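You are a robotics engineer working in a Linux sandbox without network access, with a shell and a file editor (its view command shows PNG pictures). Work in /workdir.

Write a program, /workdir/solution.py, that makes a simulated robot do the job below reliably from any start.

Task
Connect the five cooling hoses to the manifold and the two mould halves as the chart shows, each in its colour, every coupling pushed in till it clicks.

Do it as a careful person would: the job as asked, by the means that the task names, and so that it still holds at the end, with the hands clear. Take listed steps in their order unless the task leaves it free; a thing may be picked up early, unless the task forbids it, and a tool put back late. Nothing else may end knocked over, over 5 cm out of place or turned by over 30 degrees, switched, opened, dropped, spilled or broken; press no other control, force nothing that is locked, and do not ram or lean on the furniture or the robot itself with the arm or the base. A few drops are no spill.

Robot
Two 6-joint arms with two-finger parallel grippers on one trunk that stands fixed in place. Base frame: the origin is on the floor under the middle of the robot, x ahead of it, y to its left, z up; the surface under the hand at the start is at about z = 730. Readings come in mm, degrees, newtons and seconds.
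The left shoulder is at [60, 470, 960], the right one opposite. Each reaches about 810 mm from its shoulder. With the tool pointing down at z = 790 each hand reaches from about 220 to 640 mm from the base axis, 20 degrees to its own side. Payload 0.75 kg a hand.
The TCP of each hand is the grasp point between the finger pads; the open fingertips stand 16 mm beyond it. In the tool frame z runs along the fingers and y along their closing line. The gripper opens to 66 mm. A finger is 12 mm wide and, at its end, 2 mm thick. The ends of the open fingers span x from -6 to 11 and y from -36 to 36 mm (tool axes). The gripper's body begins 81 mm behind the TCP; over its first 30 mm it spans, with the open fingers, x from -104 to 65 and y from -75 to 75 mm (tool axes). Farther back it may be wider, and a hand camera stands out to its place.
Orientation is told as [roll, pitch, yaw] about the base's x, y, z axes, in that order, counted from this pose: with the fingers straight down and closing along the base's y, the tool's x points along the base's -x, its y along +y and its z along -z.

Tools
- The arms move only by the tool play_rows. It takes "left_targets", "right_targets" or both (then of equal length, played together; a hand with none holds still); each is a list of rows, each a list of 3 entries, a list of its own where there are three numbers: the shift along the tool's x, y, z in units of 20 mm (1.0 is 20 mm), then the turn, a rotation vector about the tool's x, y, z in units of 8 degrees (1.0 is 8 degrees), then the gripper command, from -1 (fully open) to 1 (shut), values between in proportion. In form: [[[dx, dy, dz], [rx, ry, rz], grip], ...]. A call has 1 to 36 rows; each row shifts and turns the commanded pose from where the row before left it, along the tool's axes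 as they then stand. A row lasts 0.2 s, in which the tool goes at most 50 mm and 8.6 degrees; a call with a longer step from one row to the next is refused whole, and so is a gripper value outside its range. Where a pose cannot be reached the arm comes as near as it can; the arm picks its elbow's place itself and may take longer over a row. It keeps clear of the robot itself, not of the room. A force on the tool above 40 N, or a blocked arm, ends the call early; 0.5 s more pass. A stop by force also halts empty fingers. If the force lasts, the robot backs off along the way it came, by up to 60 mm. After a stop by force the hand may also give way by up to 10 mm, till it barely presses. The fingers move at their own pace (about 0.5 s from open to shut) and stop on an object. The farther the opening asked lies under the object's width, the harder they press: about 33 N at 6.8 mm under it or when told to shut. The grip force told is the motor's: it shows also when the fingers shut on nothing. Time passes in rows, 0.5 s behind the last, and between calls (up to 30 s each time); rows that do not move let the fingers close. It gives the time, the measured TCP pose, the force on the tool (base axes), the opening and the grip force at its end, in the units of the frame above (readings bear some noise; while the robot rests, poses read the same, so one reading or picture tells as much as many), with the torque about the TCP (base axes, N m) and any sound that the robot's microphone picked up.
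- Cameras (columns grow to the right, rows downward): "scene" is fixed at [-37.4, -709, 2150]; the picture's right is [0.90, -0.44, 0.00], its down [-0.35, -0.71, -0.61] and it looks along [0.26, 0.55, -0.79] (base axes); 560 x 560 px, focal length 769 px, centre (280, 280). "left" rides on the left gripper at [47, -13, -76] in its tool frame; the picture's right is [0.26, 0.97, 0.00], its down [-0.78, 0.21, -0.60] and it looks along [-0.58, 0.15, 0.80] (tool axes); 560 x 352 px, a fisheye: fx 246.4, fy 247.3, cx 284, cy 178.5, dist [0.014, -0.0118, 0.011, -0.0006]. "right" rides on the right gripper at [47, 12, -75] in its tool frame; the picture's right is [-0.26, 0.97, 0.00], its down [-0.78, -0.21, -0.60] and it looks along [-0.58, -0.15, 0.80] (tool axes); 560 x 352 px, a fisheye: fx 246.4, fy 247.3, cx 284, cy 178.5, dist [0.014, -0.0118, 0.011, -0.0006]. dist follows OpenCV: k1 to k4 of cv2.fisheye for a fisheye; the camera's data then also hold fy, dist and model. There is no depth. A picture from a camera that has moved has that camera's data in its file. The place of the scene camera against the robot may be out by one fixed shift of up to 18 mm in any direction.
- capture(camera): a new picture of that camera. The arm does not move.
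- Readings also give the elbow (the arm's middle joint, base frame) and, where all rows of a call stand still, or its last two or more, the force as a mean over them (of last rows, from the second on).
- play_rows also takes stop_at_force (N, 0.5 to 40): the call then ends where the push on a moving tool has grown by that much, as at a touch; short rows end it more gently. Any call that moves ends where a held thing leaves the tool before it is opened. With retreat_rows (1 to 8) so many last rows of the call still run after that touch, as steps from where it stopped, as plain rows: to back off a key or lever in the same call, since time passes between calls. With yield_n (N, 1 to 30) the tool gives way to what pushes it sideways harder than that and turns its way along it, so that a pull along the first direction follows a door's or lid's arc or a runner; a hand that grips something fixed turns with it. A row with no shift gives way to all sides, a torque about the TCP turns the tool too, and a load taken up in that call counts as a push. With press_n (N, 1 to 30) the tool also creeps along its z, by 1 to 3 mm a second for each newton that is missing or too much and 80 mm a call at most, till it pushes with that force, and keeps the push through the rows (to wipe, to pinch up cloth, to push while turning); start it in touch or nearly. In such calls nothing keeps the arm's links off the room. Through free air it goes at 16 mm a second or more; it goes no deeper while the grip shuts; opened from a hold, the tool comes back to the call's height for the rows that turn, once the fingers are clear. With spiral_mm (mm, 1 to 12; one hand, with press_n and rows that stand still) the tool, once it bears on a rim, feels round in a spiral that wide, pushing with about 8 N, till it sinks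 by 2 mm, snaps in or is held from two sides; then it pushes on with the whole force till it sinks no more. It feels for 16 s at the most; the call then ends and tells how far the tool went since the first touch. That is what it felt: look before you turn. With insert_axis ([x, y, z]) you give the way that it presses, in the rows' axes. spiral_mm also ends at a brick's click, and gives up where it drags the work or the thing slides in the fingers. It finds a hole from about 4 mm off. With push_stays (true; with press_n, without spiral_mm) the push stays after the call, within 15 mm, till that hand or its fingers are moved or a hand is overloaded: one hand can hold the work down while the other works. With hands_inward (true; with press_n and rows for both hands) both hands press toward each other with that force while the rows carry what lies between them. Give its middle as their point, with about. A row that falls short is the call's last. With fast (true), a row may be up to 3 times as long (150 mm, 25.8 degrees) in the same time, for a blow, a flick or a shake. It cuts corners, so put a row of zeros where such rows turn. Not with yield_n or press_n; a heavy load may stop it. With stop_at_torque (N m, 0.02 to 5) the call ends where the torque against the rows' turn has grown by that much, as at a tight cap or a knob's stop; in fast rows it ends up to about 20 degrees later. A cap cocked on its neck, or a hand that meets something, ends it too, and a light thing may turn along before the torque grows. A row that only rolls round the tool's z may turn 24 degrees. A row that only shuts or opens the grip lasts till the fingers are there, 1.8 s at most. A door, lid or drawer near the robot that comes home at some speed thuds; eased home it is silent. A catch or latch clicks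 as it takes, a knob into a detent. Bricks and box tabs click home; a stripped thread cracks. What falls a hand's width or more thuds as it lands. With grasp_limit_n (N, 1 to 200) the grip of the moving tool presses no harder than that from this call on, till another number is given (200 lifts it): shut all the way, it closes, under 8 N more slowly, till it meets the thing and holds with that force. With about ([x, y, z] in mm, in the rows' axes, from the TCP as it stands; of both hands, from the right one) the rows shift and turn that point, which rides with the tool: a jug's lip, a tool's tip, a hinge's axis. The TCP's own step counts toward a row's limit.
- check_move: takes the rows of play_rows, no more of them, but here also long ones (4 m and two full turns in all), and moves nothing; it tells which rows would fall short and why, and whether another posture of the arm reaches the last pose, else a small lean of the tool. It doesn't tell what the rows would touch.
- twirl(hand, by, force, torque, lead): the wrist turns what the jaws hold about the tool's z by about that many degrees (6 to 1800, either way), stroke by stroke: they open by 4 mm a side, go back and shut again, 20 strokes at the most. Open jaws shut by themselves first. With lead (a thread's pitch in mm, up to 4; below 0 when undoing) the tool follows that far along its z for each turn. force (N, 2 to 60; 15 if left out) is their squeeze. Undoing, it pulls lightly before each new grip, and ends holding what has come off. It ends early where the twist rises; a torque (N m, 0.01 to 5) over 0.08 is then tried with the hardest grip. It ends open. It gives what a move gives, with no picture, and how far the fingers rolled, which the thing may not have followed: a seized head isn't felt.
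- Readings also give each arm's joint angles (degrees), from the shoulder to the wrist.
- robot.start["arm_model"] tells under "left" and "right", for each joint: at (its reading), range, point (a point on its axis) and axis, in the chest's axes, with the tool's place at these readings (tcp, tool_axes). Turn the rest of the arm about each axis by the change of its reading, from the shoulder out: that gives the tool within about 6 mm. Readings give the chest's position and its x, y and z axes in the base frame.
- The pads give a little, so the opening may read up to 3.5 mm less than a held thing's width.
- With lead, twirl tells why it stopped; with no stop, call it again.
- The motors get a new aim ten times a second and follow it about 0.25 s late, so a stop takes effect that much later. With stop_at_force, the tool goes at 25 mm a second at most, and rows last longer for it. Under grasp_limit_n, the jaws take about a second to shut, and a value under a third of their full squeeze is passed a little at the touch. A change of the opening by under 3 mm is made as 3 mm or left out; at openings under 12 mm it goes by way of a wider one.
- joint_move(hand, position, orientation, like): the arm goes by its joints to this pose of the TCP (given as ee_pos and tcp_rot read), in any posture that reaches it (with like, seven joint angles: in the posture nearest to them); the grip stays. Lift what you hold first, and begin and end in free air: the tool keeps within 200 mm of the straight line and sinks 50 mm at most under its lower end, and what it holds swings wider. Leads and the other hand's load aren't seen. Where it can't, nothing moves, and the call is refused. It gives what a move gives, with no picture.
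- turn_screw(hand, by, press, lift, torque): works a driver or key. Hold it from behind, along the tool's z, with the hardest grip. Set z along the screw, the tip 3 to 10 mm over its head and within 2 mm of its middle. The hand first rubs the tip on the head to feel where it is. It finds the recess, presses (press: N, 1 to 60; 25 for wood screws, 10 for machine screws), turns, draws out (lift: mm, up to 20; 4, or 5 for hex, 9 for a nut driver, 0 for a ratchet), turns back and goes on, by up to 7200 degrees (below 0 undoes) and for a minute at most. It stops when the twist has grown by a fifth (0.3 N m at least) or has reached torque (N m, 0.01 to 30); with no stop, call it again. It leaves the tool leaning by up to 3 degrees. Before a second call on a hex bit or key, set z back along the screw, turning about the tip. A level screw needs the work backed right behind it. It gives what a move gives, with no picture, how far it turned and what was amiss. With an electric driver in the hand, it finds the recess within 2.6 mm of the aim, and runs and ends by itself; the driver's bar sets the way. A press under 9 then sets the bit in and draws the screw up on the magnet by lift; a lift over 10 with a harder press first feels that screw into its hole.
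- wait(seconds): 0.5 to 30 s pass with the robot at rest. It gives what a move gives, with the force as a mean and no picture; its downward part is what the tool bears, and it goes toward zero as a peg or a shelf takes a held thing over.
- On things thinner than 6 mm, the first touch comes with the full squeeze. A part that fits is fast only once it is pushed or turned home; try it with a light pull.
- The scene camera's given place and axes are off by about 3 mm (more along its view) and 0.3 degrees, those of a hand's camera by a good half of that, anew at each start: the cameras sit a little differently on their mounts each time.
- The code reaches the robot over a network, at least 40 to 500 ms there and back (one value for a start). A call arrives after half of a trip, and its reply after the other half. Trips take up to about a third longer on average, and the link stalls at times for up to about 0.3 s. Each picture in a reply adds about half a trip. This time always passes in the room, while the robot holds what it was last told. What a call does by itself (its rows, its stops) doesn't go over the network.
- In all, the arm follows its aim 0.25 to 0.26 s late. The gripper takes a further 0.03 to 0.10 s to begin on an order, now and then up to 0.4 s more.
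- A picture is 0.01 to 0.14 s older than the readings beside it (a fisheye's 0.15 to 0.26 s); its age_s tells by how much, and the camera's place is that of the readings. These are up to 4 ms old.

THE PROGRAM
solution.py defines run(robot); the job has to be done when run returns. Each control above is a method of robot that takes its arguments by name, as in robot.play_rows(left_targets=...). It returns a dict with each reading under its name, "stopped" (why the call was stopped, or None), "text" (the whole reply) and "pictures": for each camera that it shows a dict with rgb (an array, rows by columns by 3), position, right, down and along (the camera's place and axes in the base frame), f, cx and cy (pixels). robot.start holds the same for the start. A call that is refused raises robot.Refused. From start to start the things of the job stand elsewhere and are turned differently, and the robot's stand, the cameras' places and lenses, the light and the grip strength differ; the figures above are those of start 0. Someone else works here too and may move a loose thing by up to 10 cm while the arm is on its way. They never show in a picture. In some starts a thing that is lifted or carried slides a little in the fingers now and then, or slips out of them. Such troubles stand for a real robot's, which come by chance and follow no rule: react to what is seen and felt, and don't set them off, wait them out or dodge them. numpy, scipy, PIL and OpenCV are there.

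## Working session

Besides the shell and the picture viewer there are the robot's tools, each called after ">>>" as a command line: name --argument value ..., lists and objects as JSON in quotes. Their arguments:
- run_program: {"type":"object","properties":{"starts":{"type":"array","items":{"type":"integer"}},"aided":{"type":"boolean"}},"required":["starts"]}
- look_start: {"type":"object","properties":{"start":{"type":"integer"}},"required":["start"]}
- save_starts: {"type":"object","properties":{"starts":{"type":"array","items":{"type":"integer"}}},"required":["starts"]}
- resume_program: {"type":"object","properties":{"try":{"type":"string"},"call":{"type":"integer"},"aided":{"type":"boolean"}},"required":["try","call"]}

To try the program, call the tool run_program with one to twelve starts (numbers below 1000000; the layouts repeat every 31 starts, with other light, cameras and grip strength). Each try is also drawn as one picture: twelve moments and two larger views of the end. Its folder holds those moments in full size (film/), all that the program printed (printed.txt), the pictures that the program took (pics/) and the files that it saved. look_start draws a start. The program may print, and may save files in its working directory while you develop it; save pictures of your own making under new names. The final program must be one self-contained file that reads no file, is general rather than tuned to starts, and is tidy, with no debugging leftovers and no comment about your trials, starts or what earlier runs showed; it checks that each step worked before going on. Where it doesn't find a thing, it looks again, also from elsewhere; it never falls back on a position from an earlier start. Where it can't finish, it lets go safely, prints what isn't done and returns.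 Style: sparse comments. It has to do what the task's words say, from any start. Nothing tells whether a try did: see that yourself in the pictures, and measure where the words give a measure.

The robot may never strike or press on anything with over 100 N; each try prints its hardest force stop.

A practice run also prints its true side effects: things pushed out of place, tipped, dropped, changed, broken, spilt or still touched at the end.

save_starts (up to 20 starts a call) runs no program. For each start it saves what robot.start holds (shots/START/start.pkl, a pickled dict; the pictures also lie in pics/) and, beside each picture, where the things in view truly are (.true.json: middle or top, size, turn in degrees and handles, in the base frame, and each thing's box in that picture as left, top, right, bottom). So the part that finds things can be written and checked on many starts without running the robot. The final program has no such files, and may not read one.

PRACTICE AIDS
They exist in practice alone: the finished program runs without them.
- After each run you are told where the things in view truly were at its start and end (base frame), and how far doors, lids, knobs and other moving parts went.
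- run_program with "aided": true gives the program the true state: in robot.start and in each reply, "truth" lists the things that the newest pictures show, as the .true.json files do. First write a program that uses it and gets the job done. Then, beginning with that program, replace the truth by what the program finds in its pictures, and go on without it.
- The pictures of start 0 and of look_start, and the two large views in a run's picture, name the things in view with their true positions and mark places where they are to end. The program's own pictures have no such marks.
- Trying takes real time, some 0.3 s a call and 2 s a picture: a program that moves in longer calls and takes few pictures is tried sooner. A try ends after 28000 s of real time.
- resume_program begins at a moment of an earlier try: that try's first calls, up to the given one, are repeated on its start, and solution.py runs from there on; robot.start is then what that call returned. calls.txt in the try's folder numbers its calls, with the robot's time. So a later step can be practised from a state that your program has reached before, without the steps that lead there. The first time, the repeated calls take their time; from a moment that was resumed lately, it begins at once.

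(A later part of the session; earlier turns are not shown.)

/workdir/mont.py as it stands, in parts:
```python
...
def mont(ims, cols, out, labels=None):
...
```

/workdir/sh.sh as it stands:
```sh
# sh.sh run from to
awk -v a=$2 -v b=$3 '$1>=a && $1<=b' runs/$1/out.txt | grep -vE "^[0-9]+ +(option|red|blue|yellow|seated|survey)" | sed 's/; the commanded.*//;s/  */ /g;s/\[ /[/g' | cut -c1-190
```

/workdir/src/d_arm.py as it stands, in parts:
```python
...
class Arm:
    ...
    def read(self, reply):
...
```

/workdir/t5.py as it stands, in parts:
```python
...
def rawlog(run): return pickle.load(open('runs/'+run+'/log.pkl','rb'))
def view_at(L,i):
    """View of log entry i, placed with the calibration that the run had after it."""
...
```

View /workdir/v/a.png

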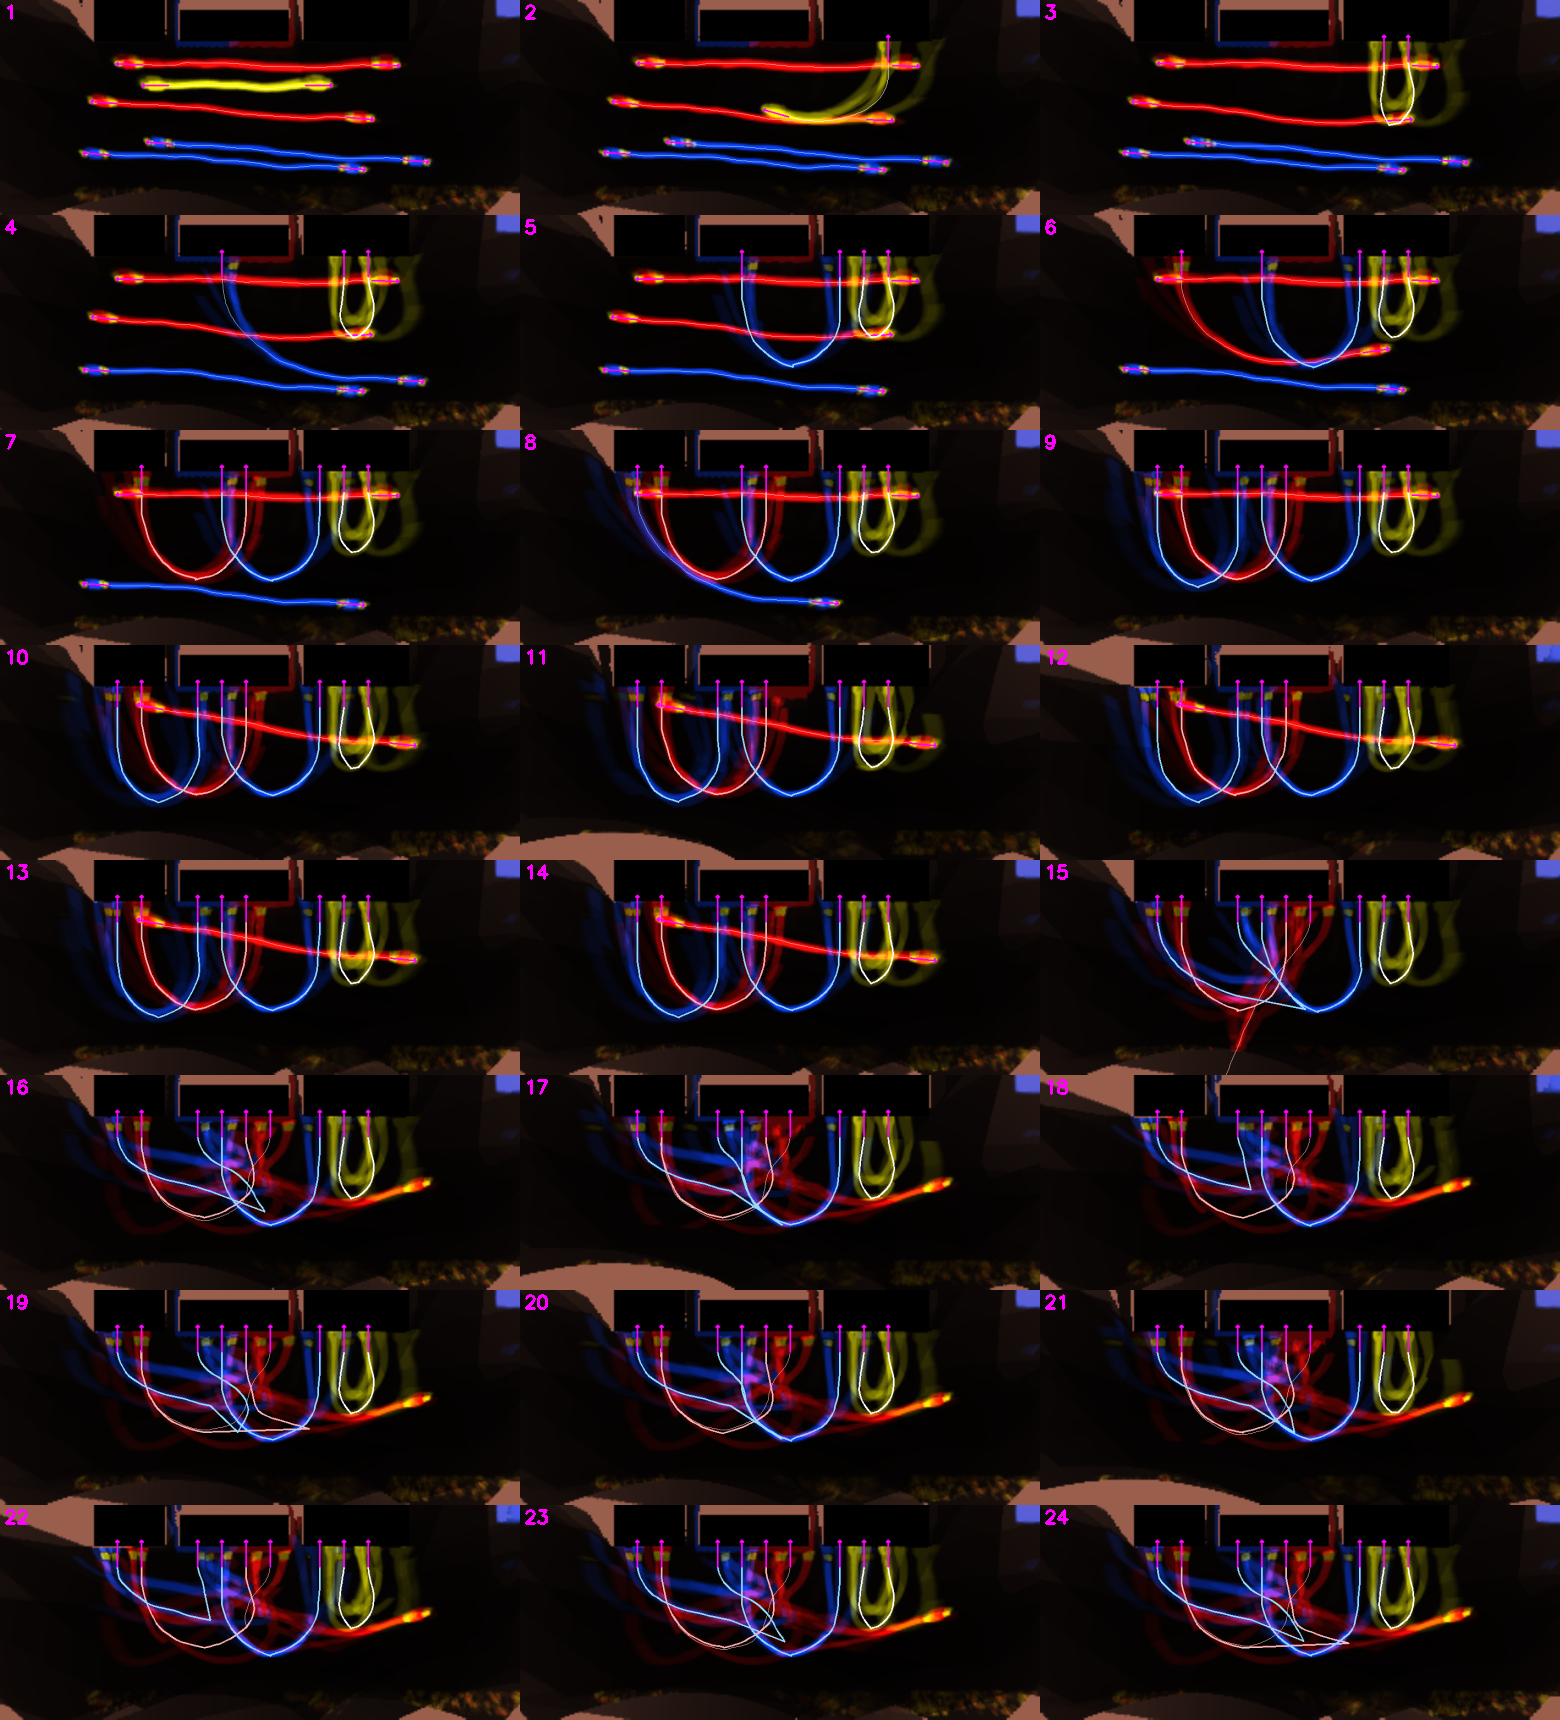

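```bash
cd /workdir && sh sh.sh 029_start50 463 500; grep -A6 "survey 1[67] " runs/029_start50/out.txt | sed 's/  */ /g' | cut -c1-200; echo; sh sh.sh 029_start68 627 800 | grep -vE "carry|down|near|rings"; cat > shot.py <<'E'
exec(open('t5.py').read().split("if __name__")[0])
ims=[];names=[];last=None
for a in sys.argv[1:]:
    run,cs=a.split(':'); L=rawlog(run)
    for c in cs.split(','):
        v=view_at(L,int(c)-L[0][3]['base']); im=v.rgb[...,::-1].copy()
        k,_=cv2.findContours(v.free.astype(np.uint8),cv2.RETR_LIST,cv2.CHAIN_APPROX_NONE); cv2.drawContours(im,k,-1,(0,255,0),1)
        ims.append(im); names.append('%s %s'%(run,c))
mont(ims,3,'v/a.png',names)
E
python3 shot.py 029_start50:466,494,522 029_start68:630,632,634
```

```text
463 PLUG red F right [-104.2 -515.6 10. -95.9 19.5 0. ] 30.0 cpu 125
466 hover [-103.7 -520.7 7.9] [0.9 -1.3 -2.4] -95 1 m 0.50 TRUE [-0.9 0.1 -0.2] tilt 90
468 hover [-100.8 -506.5 18.6] [3. 14.2 10.8] -94 3 m 0.33 TRUE [-3.9 -14.1 -11. ] tilt 90
468 SETBACK it is not where it was
473 seats 1 [-12.6 -1.3 0. ] 1.05 A [-13.8 0.2 -0.1] 1.05 B [-12.8 -0.8 -0. ] 1.05
476 seats 1 [-12.6 -0.1 -0.1] 1.05 2 [-12.4 -0.7 -0. ] 1.05 3 [-12.6 -1. 0. ] 1.06
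479 seats C [-12.4 -0.2 -0.1] 1.05 D [-11.4 -0.2 -0. ] 1.05 E [-12. -1.1 -0. ] 1.05
491 PLUG red F right [-104.2 -515. 11. -95.4 19.3 7. ] 30.0 cpu 133
494 hover [-103.9 -521.2 7.2] [0.6 -2. -2.9] -95 1 m 0.71 TRUE [-0.6 0.7 0.4] tilt 90
496 hover [-102.4 -506.7 18.2] [1.5 14.6 11. ] -95 3 m 0.42 TRUE [-2.2 -13.9 -10.8] tilt 90
496 SETBACK it is not where it was
684 survey 16 {'red': [63, 128, 526]} cpu 169
684 red True 4 0 m1.00 [-48.3 -43. 55.2]
684 seated A [-13.6 -0.6 2.6] 1.05 1 [-13.9 -0.7 1. ] 0.64 B [-12.5 -0. 1.4] 1.05 3 [-14.2 1.3 2.4] 0.88 2 [-13.4 1.4 1.1] 0.92 C [-13. 0.9 -0.4] 0.90 4 [-13.1 1.3 0. ] 0.86 D [-14.1 0.9 0.9] 1.06 E [
684 option red [] covers 0.0 riders 0 cost 9.2
684 SHIFT red 1 left False [-124.9 -64.5 59. -153.7 20. 0. ] 17.0 by [-175.3 -89.3 123. -153.7 20. 0. ] 123.0 to [-165. -10. 30. -138.7 20. 0. ] cpu 170
687 hover hose [-0.4 0.9 -0. ] 0.82
689 hover hose [ 0. -0. 0.] 0.80
--
718 survey 17 {'red': [63, 125, 526]} cpu 175
718 red True 4 0 m1.00 [-47.3 -42.1 55. ]
718 seated A [-13.8 -0.3 2.2] 1.05 1 [-13.8 -0.9 0.6] 0.99 B [-12.8 0.2 1.8] 1.05 3 [-12. 1.5 0.8] 0.28 2 [-13.4 1.2 1.2] 1.03 C [-12.4 0.9 -0.6] 1.00 4 [-14.3 2.1 -2.7] 0.60 D [-13. 0.7 -0. ] 1.06 E 
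718 option red [] covers 0.0 riders 0 cost 9.2
718 SHIFT red 1 left False [-67.3 -45. 55.6 8. 16. 13. ] 22.0 by [-138.5 -66.4 107.1 8. 20. 0. ] 85.0 to [-120. 50. 30. 8. 20. 0.] cpu 176
721 hover hose [ 0.6 -4.5 -0. ] 0.85
723 hover hose [-0. 0. 0.] 0.85

627 PLUG red F right [-102.4 -518.9 15.6 -94.9 -1. 0. ] 30.0 cpu 204
632 hover [-102. -521.4 15.6] [0.8 1.2 -0.4] -93 -26 m 1.06 TRUE [-1.3 -3.6 -2.7] tilt 65
634 hover [-102. -521.5 15.6] [-0. -0. -0.] -93 -26 m 1.06 TRUE [-1.4 -3.6 -2.7] tilt 65
643 shut 14.3 [7.4 8.2 4.8 -0.5 -0.4 0.1] [-2. -2.3 2.2]
649 held [-13.3 -0.1 18. ] from [-12.7 -0. 17.8] ang [4.5 20.5] 20 m 0.72 ['F', '4'] now [-40.7 12.4 -4.7] TRUE [0.9 -0. 0.2] tilt 93
655 touch [0. 5.7 -1.4] [-8.6 -6.7 1.8]
656 push 6 [1. 8.3 0. ] [-12.1 -4.8 3.1]
657 push 10 [2. 12.8 -2.1] [-15.7 -6.8 3.2]
658 missed -1.533579831542985
661 held [-14. -0.8 18.3] from [-12.7 -0. 17.8] ang [-1.4 9.4] 20 m 0.99 ['F', '4'] now [-42.7 4.9 -5.7] TRUE [-2. -1.7 1.1] tilt 98
667 touch [-0. 5.2 -0.8] [-9.8 -6.1 2.4]
668 push 6 [0.4 4.6 -1.6] [-14.3 -7.6 2. ]
669 push 10 [1.3 6.4 -3.9] [-16.5 -7.4 3.3]
670 missed -1.5230942305094815
673 held [-14.5 -1.1 18.4] from [-12.7 -0. 17.8] ang [-2. 0.5] 20 m 0.90 ['F', '4'] now [-42.2 8.2 -4. ] TRUE [-2.8 -1.5 2.9] tilt 95
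679 touch [1. 5.1 2.5] [-8.3 -5.4 1. ]
680 push 6 [1.3 5.9 0.3] [-12.1 -4.2 1.7]
681 push 10 [2. 6.4 -4.7] [-21.1 -11.3 2. ]
682 missed -2.1298035354687705
685 held [-12.9 -0.6 17.6] from [-12.7 -0. 17.8] ang [-1.8 -7.2] 20 m 0.84 ['F', '4'] now [-45.5 8.2 -3.9] TRUE [-0.4 -2.1 5.1] tilt 98
686 SETBACK the coupling sits badly in the fingers
695 seats 1 [-12. -1.2 0. ] 1.05 A [-12. -0.5 -0.1] 1.05 B [-12.1 -1.1 -0. ] 1.06
698 seats 1 [-12.6 -0.2 -0.1] 1.05 3 [-13.1 -1.4 0. ] 1.06
701 seats D [-12. -0.2 -0. ] 1.05 E [-12.1 -1.5 -0. ] 1.05
713 PLUG red F right [-96.2 -559.6 11.4 -85.4 4.6 0. ] 30.0 cpu 214
718 hover [-95.4 -562.9 10.8] [0.5 0.5 -1. ] -86 -16 m 1.06 TRUE [-1. -2.9 -1. ] tilt 74
720 hover [-95.6 -562.5 12.2] [-0.2 0.4 1.4] -86 -16 m 1.06 TRUE [-0.7 -3.3 -2.4] tilt 74
729 shut 14.3 [3.4 5. -1.3 0.1 -0.4 0.2] [2. 1.7 3.1]
735 held [-8.7 -0.1 12.9] from [-8.5 -0. 12.8] ang [1.2 19.9] 20 m 1.06 ['F', '4'] now [-41.1 11.4 -6.4] TRUE [1.9 -0.2 -1.1] tilt 91
741 touch [-1.2 5.9 -1.1] [-1.3 2.2 -1. ]
742 push 6 [-0.8 5.6 -1.3] [-13.9 -7. 2.2]
743 push 10 [-0.2 8. -4.8] [-18.6 -9.3 3.6]
744 missed 1.5161417689415548
747 held [-9.2 -0.3 13. ] from [-8.5 -0. 12.8] ang [-0.8 12.1] 20 m 1.02 ['F', '4'] now [-42.1 7.3 -4.6] TRUE [1. -1.1 0.2] tilt 97
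753 touch [1.3 5.9 0.6] [-5.5 -4.3 1.4]
754 push 6 [1.7 5.6 0.1] [-12.5 -5.9 3.2]
755 push 10 [1.9 7.5 -3.3] [-18.9 -8.7 3.6]
756 missed 0.23938608105679182
759 held [-9.7 -0.6 13.2] from [-8.5 -0. 12.8] ang [-0.9 3.5] 20 m 0.91 ['F', '4'] now [-43.1 10.3 -5. ] TRUE [-0.1 -1.5 1.6] tilt 97
765 touch [0.9 2.7 0.8] [-8.2 -6.5 1.5]
766 push 6 [1.1 3.3 0.8] [-13.8 -7.8 2.3]
767 push 10 [2.4 4.8 -2.7] [-21. -11.1 2.3]
768 push 13 [3.5 5.1 -9. ] [-15.2 -4.2 1.1]
769 push 14 [6.3 1. -4.8] [-20.9 -10.6 -0.7]
770 push 17 [6.4 0.4 -4.1] [-21.7 -7.2 -2.7]
771 push 20 [8.1 -0.5 -3.2] [-21.4 -5. -4.3]
772 push 23 [10.1 -1.4 -2.4] [-25. -6.7 -5.7]
779 ferrule 0.0 [5.4 5. 4.2 0.1 0.5 0.4]
779 SETBACK the coupling did not click
784 seats 1 [-12.1 -1.3 0. ] 1.05 A [-12.4 -0.4 -0.1] 1.05 B [-12.4 -1. -0. ] 1.06
787 seats 1 [-12.5 -0.2 -0.1] 1.05 3 [-13. -1.4 0. ] 1.06
790 seats D [-11.8 -0.1 -0. ] 1.05 E [-11.8 -1.7 -0. ] 1.05 F [1.3 2.5 0.2] 0.02
790 RESEAT F [-12. -500. 46.] cpu 217
793 reseat F [-6.2 6.1 -0.2] 0.013362366005276733 TRUE [-4.2 35.5 -2.3] tilt 92
800 ferrule 0.0 [2.9 4.1 -0.1 -0.1 -0.1 0.4]
```

View /workdir/v/a.png

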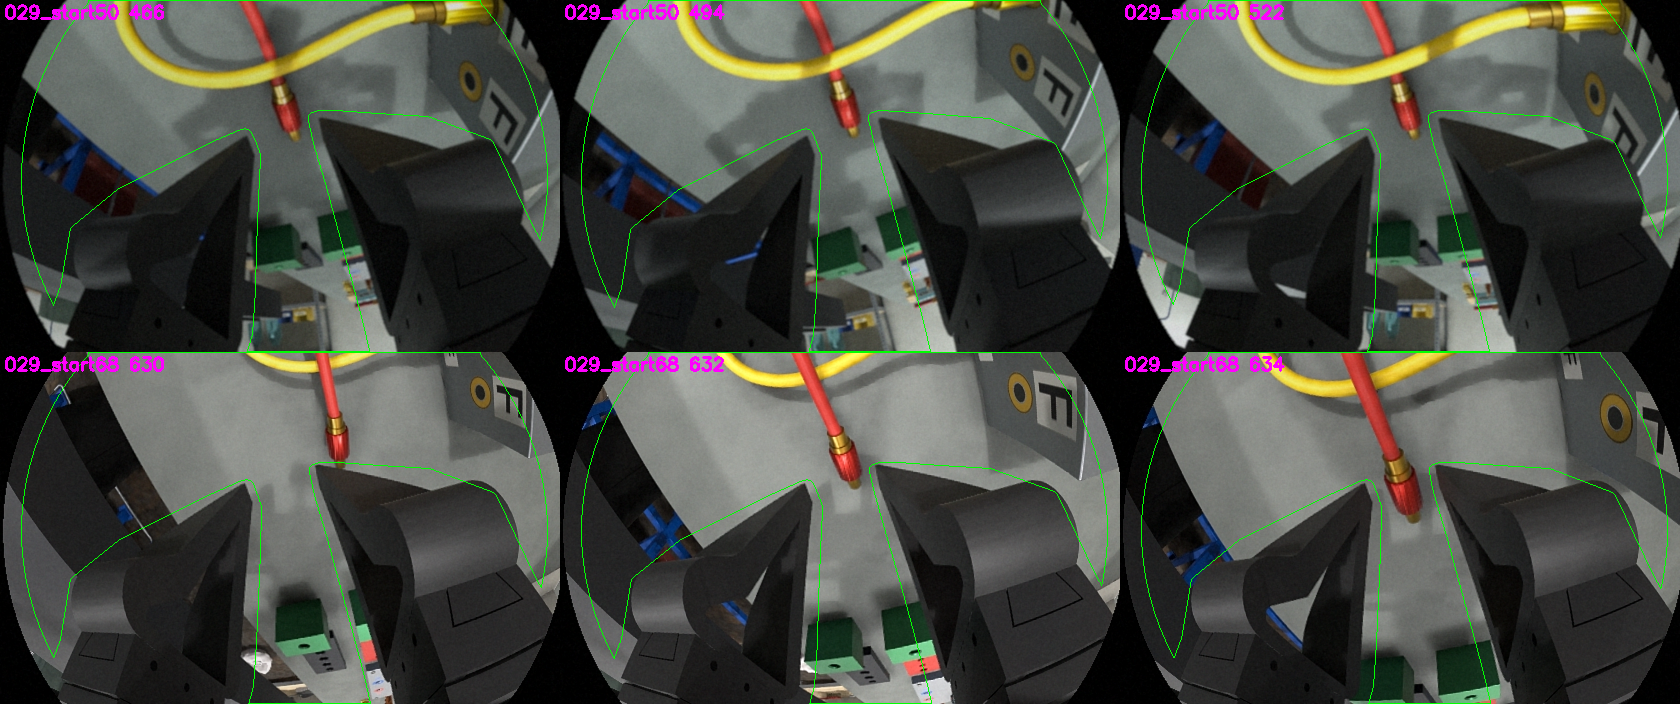

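```bash
cd /workdir; wc -l src/*.py; cat src/f_plan.py
```

```text
   196 src/a_geo.py
   119 src/b_view.py
   127 src/c_cal.py
   153 src/d_arm.py
   310 src/e_see.py
   302 src/f_plan.py
   277 src/g_act.py
   201 src/h_job.py
    63 src/y_log.py
    34 src/z_e1.py
    23 src/z_e2.py
    31 src/z_e3.py
    36 src/z_e4.py
    26 src/z_e5.py
    12 src/z_h.py
    16 src/z_r2.py
     6 src/z_run.py
    15 src/z_t1.py
    25 src/z_t2.py
  1972 total
# ---------------------------------------------------------------- planning grasps

def box_points(low, high, spacing=16):
    return np.array(list(product(*[np.linspace(a, b, int((b - a) / spacing) + 2) for a, b in zip(low, high)])))


FINE_FINGER = np.array([np.interp(np.arange(-FINGER_TIP, 78, 6), -FINGER[:, 0], column) for column in FINGER.T]).T
HAND_BODY = np.vstack([box_points((-24, -75, -79), (24, 75, -78)), box_points((-33, -75, -101), (33, 75, -100)),
                       box_points((42, -30, -95), (66, 30, -65)), box_points((-104, -35, -91), (-60, 35, -90))])


def hand_points(opening):
    return np.vstack([finger_points(opening, FINE_FINGER)[:, :, [0, 1, 4, 5, 8, 9]].reshape(-1, 3), HAND_BODY])


def room_clearance(arm, pose, points):
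    """How far the hand's points keep from all that is fixed, less a margin that grows toward the wrist."""
    p, R = tool_frame(pose)
    places = points @ R.T + p
    distances = [block_distance(places), box_distance(arm.calibration.to_base(places, R)[0], *ROBOT_STAND)]
    distances += [box_distance(places, *box) for box in KEEP_OUT]
    return (np.min(distances, 0) - .05 * norm(points - HELD_POINT)).min()


def feasible(arm, poses, opening):
    """Whether the hand can follow the poses without a limit, a wrist flip or a knock."""
    if min(map(arm.spare_reach, poses)) < 10:
        return False
    q = arm.joints(poses[0])
    path = np.array([q] + arm.path(poses[1:], poses[0], q))
    if not arm.chain.well_within_limits(path) or np.abs(np.diff(path, axis=0)).max() > np.radians(30):
        return False
    points = hand_points(opening)
    return all(arm.spare_reach(pose) > 10 and room_clearance(arm, pose, points) > 1
               for a, b in zip(poses, poses[1:]) for pose in np.linspace(a, b, 4))


def backed_off(pose, distance):
    return moved(pose, -distance * tool_frame(pose)[1][:, 2])


def at_height(pose, height):
    return np.r_[pose[:2], height, pose[3:]]


def hose_balls(hoses, held=None, around=None):
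    """Middles and radii of balls that fill the hoses, but for the stretch of one that is to be grasped."""
    balls = [np.zeros((0, 4))]
    for hose in hoses:
        line = hose.fine_line()
        own = [np.c_[line, np.full(len(line), HOSE_RADIUS)]]
        own += [np.c_[end.at(np.arange(-20, 21, 5)), [5, 5, 7, 8, 8, 8, 7, 4, 4]] for end in hose.ends]
        own = np.vstack(own)
        balls.append(own[norm(own[:, :3] - around) > 40] if hose is held else own)
    return np.vstack(balls)


def ball_clearance(pose, opening, balls):
    """How far the balls keep from the space that the finger ends sweep."""
    p, R = tool_frame(pose)
    x, y, z = ((balls[:, :3] - p) @ R).T
    outside = np.c_[np.abs(x) - 6 - .3 * np.clip(FINGER_TIP - z, 0, 40), np.abs(y) - opening / 2 - 2, z - FINGER_TIP]
    return np.min(norm(np.maximum(outside, 0)) + np.minimum(outside.max(1), 0) - balls[:, 3], initial=30)


def headroom(pose, coupling, balls):
    """How far the balls over a coupling keep from the space that it sweeps when the hand backs off."""
    p, R = tool_frame(pose)
    balls = balls[balls[:, 2] > coupling.centre[2] + 6]
    ends = np.sort((coupling.at([-HALF_COUPLING, HALF_COUPLING]) - p) @ R[:, 0])
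    return np.min(box_distance((balls[:, :3] - p) @ R[:, :2], (ends[0], -7), (ends[1], 7)) - balls[:, 3], initial=30)


@dataclass(eq=False)
class Grasp:
    """A way to take a coupling or, with no coupling given, a stretch of hose."""
    arm: Arm
    colour: str
    middle: np.ndarray
    axis: np.ndarray
    pitch: float
    roll: float
    opening: float
    coupling: Coupling = None
    cost: float = 0.
    turns: int = 0
    draw: np.ndarray = None

    @property
    def radius(self):
        return SLEEVE_RADIUS if self.coupling else HOSE_RADIUS

    @property
    def grounded(self):
        return self.middle[2] < SLEEVE_RADIUS + 5 and self.middle[0] > TABLE_EDGE

    def pose(self):
        """The pose in which the shut fingers just reach what the thing lies on."""
        pose = np.r_[self.middle, yaw_of(self.axis) + 360 * self.turns, self.pitch + rise_of(self.axis), self.roll]
        p, R = tool_frame(pose)
        lowest = (finger_points(2 * self.radius, FINGER[:1]) @ R[2] + p[2]).min()
        floor = 0 if self.grounded and not self.coupling else self.middle[2] - SLEEVE_RADIUS
        return backed_off(pose, (floor - lowest) / -R[2, 2])

    def way_in(self):
        pose = self.pose()
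        return [at_height(backed_off(pose, 55), TRAVEL_HEIGHT), backed_off(pose, 55), pose]

    def way_out(self):
        pose = self.pose()
        lifted = backed_off(pose, 55)
        return [lifted, np.r_[min(lifted[0], -85), lifted[1], max(CARRY_HEIGHT, lifted[2]), pose[3], self.pitch, 0]]

    def moved_to(self, coupling):
        way = np.sign(self.axis @ self.coupling.axis)
        grasp = replace(self, middle=coupling.at((self.middle - self.coupling.centre) @ self.coupling.axis),
                        axis=way * coupling.axis, coupling=coupling)
        return grasp.turned_near(self.pose()[3])

    def turned_near(self, yaw):
        return replace(self, turns=round((yaw - yaw_of(self.axis)) / 360))


def rated_grasps(arms, colour, middle, axis, coupling, balls, pitches, rolls, failures):
    """Grasps at one place that keep clear of the room and the other hoses, each with a cost."""
    balls = balls[norm(balls[:, :3] - middle) < 90]
    for pitch, roll in product(pitches, rolls) if arms else ():
        grasp = Grasp(arms[0], colour, middle, axis, pitch, roll, 0, coupling)
        pose, rated = grasp.pose(), []
        above = headroom(pose, coupling, balls) if coupling else np.inf
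        for play in (7, 4.5, 2.5) if above > 1 else ():
            opening = 2 * (grasp.radius + play)
            hoses = ball_clearance(pose, opening, balls)
            room = room_clearance(arms[0], pose, hand_points(opening)) if hoses > -2 else 0
            if room > 1:
                rated.append((8 / play + 6 * ramp(hoses, 5, -2) ** 2 + 4 * ramp(room, 7, 1) ** 2, opening))
        for arm in arms if rated else ():
            cost, opening = min(rated)
            cost += (roll / 11) ** 2 + 4 * ramp(above, 9, 1) + 3 * ramp(arm.spare_reach(pose), 70, 10)
            cost += sum(2 + 2 * (old.arm is arm) + (old.roll == roll) for old in failures if norm(old.middle - middle) < 20)
            if arm.spare_reach(pose) > 10:
                yield replace(grasp, arm=arm, opening=opening, cost=cost)


def plugging_pose(arm, socket, pitch):
    """The pose at a socket, rolled about its axis to spare the arm's reach and keep the wrist bent, and its cost."""
    def strain(pose):
        q = arm.joints(moved(pose, -30 * AHEAD))
        return (8 * ramp(arm.spare_reach(pose), 120, 10) ** 2 + 3 * ramp(np.degrees(abs(q[4])), 20, 0)
                + 3 * ramp(arm.hardest_push(q), 27, 20) + (pose[5] / 25) ** 2)
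    pose = min((np.r_[SOCKETS[socket] - 17 * AHEAD, 0, pitch, roll] for roll in range(-32, 33, 8)), key=strain)
    return pose, strain(pose)


def way_to_socket(grasp, socket):
    """Poses from the grasp to the socket. The hand turns early, so that the hose bows away from the mould."""
    way = grasp.way_out()
    seated = plugging_pose(grasp.arm, socket, grasp.pitch)[0]
    front = at_height(moved(seated, -55 * AHEAD), CARRY_HEIGHT)
    if grasp.draw is not None:
        way.append(np.r_[grasp.draw, way[-1][2:]])
    return way + [way[-1] + (front - way[-1]) * [.4, .4, .4, .65, .4, .4], front, seated]


def draw_from_edge(hose, end, socket):
    """Where to draw an end first, if the other one would else be swept over the table's edge."""
    far = hose.line[-1 if end is hose.ends[0] else 0]
    if hose.sockets() or far[0] > TABLE_EDGE + 45:
        return None
    taut = max(norm(far - SOCKETS[socket]) + 20, HOSE_LENGTH[hose.colour] + 30) + 30
    aside = np.sign(end.centre[1] - far[1]) * np.sqrt(taut ** 2 - (far[0] + 100) ** 2)
    return np.array([-100, np.clip(far[1] + aside, TABLE_TOP[0][1], TABLE_TOP[1][1])])


def plan_plugging(arms, hoses, hose, end, socket, failures):
    """The best grasp with which a coupling can be carried into a socket, or None."""
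    balls = hose_balls(hoses, hose, end.centre)
    first = hose.ends[0].socket
    usual_yaw = 70 * np.sign(SOCKETS[socket][1] - SOCKETS[first][1]) if first else 0
    pitches, rolls, grasps = (20, 26, 33), (0, 7, -7, 14, -14, 20, -20), []
    strains = {(arm, pitch): plugging_pose(arm, socket, pitch) for arm in arms for pitch in pitches}
    able = [arm for arm in arms if arm.spare_reach(strains[arm, pitches[-1]][0]) > 15]
    for along in (-4, -8, 0):
        for grasp in rated_grasps(able, end.colour, end.at(along), end.axis, end, balls, pitches, rolls, failures):
            grasp.cost += abs(along + 4) / 3 + (grasp.pitch - 20) / 5 + strains[grasp.arm, grasp.pitch][1]
            if grasp.cost < 18:
                grasps.append(grasp.turned_near(usual_yaw))
    for grasp in sorted(grasps, key=lambda grasp: grasp.cost)[:40]:
        if feasible(grasp.arm, grasp.way_in() + way_to_socket(grasp, socket), 16):
            drawing = replace(grasp, draw=draw_from_edge(hose, end, socket))
            return drawing if feasible(grasp.arm, way_to_socket(drawing, socket), 16) else grasp
    return None


def finished_loop(colour, sockets):
    """Roughly where a hose runs once both its ends are plugged, seen from above."""
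    a, b = (SOCKETS[socket][:2] - [SEATED + HALF_COUPLING, 0] for socket in sockets)
    depth, bulge = .52 * HOSE_LENGTH[colour], unit(a - b) * (230 - norm(a - b)) / 3
    t = np.linspace(0, 1, 50)[:, None]
    return a * (1 - t) ** 2 * (1 + 2 * t) + b * t ** 2 * (3 - 2 * t) + 3 * t * (1 - t) * ((1 - 2 * t) * bulge - [depth, 0])


class Shift:
    """Plans how to lay an end of a hose where it lies clear and can be plugged from."""

    def __init__(self, arms, hoses, hose, which, socket, failures):
        self.arms, self.hoses, self.hose, self.socket, self.failures = arms, hoses, hose, socket, failures
        self.line = hose.line[::-1] if which else hose.line
        self.end = hose.ends[which] if which < len(hose.ends) else None
        self.far, self.tethered = self.line[-1, :2], bool(hose.sockets())

    def grasps(self, survey):
        """Grasps on the coupling or on the hose behind it, each with the way and the distance to the coupling."""
        line, colour = self.line, self.hose.colour
        outermost = line[:, 0] if self.end else np.minimum.accumulate(line[::-1, 0])[::-1]
        seen = (survey.at(COLOURS.index(colour), line.copy()) > .6) & (outermost > TABLE_EDGE)
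        places = [(self.end.at(-4), self.end.axis, 4, self.end)] if self.end else []
        places += [(line[n], unit(line[n - 2] - line[n + 2]), HALF_COUPLING + n * Survey.STRIDE, None)
                   for n in range(2, len(line) - 8 - 4 * self.tethered, 2) if seen[n - 1:n + 2].all()][:9]
        options = []
        for (middle, toward, ahead, coupling), way in product(places, (1, -1)):
            balls = hose_balls(self.hoses, self.hose, middle)
            grasps = list(rated_grasps(self.arms, colour, middle, way * toward, coupling, balls, (0, 20), (0, 13, -13, 26, -26), self.failures))
            for grasp in sorted(grasps, key=lambda grasp: grasp.cost)[:4]:
                options.append((grasp.cost + ahead / 25, grasp.turned_near(0), toward, ahead))
        return [option[1:] for option in sorted(options, key=lambda option: option[0])]

    def leash(self, grasp, ahead):
        """How far the hand may go from a plugged other end."""
        return max(HOSE_LENGTH[grasp.colour] - ahead, norm(self.far - grasp.middle[:2]) + 5) if self.tethered else np.inf

    def places(self, grasp, toward, ahead, drawn):
        """Where the grasped point may go and by how much it turns, the best first."""
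        options = np.mgrid[-240:-50:15, -640:140:15, -120:121:15].reshape(3, -1).T.astype(float)
        points, turns = options[:, :2], options[:, 2]
        axes = heading(yaw_of(toward) + turns)[:, :2]
        centres = points + ahead * axes
        now, far = grasp.middle[:2], self.far
        chords = norm(far - points)
        bend_now, bends = wrap(yaw_of(toward) - yaw_of(now - far)), wrap(yaw_of(axes) - yaw_of(points - far))
        others = cKDTree(hose_balls([hose for hose in self.hoses if hose is not self.hose])[:, :2])
        room = np.min([others.query(centres + along * axes)[0] for along in (-20, 0, 20)], 0)
        forward = np.maximum(((points - drawn[:2]) * axes).sum(1), 0)
        costs = (norm(points - drawn[:2]) / 70 + np.abs(turns) / 40 + forward * max(ahead - 100, 0) / 3000
                 + np.abs(centres[:, 1] - SOCKETS[self.socket][1]) / 300 + 3 * ramp(np.minimum(points, centres)[:, 0], -170, -230)
                 + ((bends - bends.clip(*sorted((0, bend_now)))) / 25) ** 2
                 + 9 * ramp(room, 30 + ahead / 8, 6) ** 2 + 2 * ramp(others.query(points)[0], 22, 6)
                 + np.maximum(box_distance(centres, *LAY_DOWN), 0) + 99 * (chords > self.leash(grasp, ahead)))
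        for place in [now + ahead * toward[:2]] + [old.middle[:2] for old in self.failures]:
            costs += 5 * ramp(norm(centres - place), 45, 20)
        if self.tethered:
            # A plugged hose that is laid down slack springs straight, out over the table's edge.
            aside = (centres[:, 1] - far[1]) * np.sign(SOCKETS[self.socket][1] - far[1])
            slack = np.maximum(.82 * HOSE_LENGTH[grasp.colour] - np.abs(aside), 0)
            costs += (slack / 30) ** 2 + 7 * (aside < 0)
        else:
            pushed = np.maximum(norm(far - now) - chords, 0)
            slid = far + pushed[:, None] * unit(far - self.line[-4, :2])
            costs += (pushed / 50) ** 2 + np.maximum(box_distance(slid, *TABLE_TOP) - max(box_distance(far, *TABLE_TOP), 0), 0) / 4
        return options[np.argsort(costs)[:min(250, np.sum(costs < 30))]]

    def can_plug(self, end):
        def can(arm, turn):
            grasp = Grasp(arm, end.colour, end.centre, heading(yaw_of(end.axis) + turn), 26, 0, 16, end).turned_near(0)
            return arm.spare_reach(grasp.pose()) > 30 and feasible(arm, grasp.way_in() + way_to_socket(grasp, self.socket), 16)
        return any(can(arm, -15) and can(arm, 15) for arm in self.arms)

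    def aloft(self, pose, grasp, ahead):
        """The pose so high that the drooping end clears the other hoses, as far as a plugged other end allows."""
        rise = np.sqrt(max(self.leash(grasp, ahead) ** 2 - norm(pose[:2] - self.far) ** 2, 0))
        return at_height(pose, max(CARRY_HEIGHT, min(45 + .75 * ahead, TRAVEL_HEIGHT, SOCKET_HEIGHT + rise)))

    def way_back(self, grasp, toward, ahead):
        """Poses that lift the end and draw it back from under other hoses, or straight out from behind the sockets' face."""
        lifted, drawn = grasp.way_out()
        drawn = moved(drawn, -heading(yaw_of(toward)) * min(ahead + 10, 75) * (grasp.coupling is None))
        behind = self.line[self.line[:, 0] > 0]
        if self.line[0, 0] > 0:
            drawn[:2] = min(-ahead - 35, drawn[0]), behind[-1, 1]
        drawn[:2] = drawn[:2].clip(np.add(TABLE_TOP[0], 15), np.subtract(TABLE_TOP[1], (70, 15)))
        drawn[2] = max(lifted[2], self.aloft(drawn, grasp, ahead)[2])
        return [lifted, drawn]

    def plan(self, survey):
        """A grasp and the poses to follow with it, or None."""
        def possible(grasp, ahead, way):
            return (all(norm(pose[:2] - self.far) <= self.leash(grasp, ahead) for pose in way)
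                    and feasible(grasp.arm, grasp.way_in(), grasp.opening) and feasible(grasp.arm, grasp.way_in() + way, 16))

        options = ((grasp, toward, ahead, self.way_back(grasp, toward, ahead)) for grasp, toward, ahead in self.grasps(survey))
        second_best = None
        for grasp, toward, ahead, (lifted, drawn) in islice((o for o in options if possible(o[0], *o[2:])), 6):
            for place in self.places(grasp, toward, ahead, drawn):
                axis = heading(yaw_of(toward) + place[2])
                useful = self.can_plug(Coupling(grasp.colour, np.r_[place[:2], SLEEVE_RADIUS] + ahead * axis, axis))
                down = np.r_[place[:2], 30, drawn[3] + place[2], drawn[4:]]
                way = [lifted, drawn, self.aloft(down, grasp, ahead), down]
                if (useful or not second_best) and possible(grasp, ahead, way):
                    second_best = grasp, way
                    if useful:
                        return grasp, way
        return second_best
```

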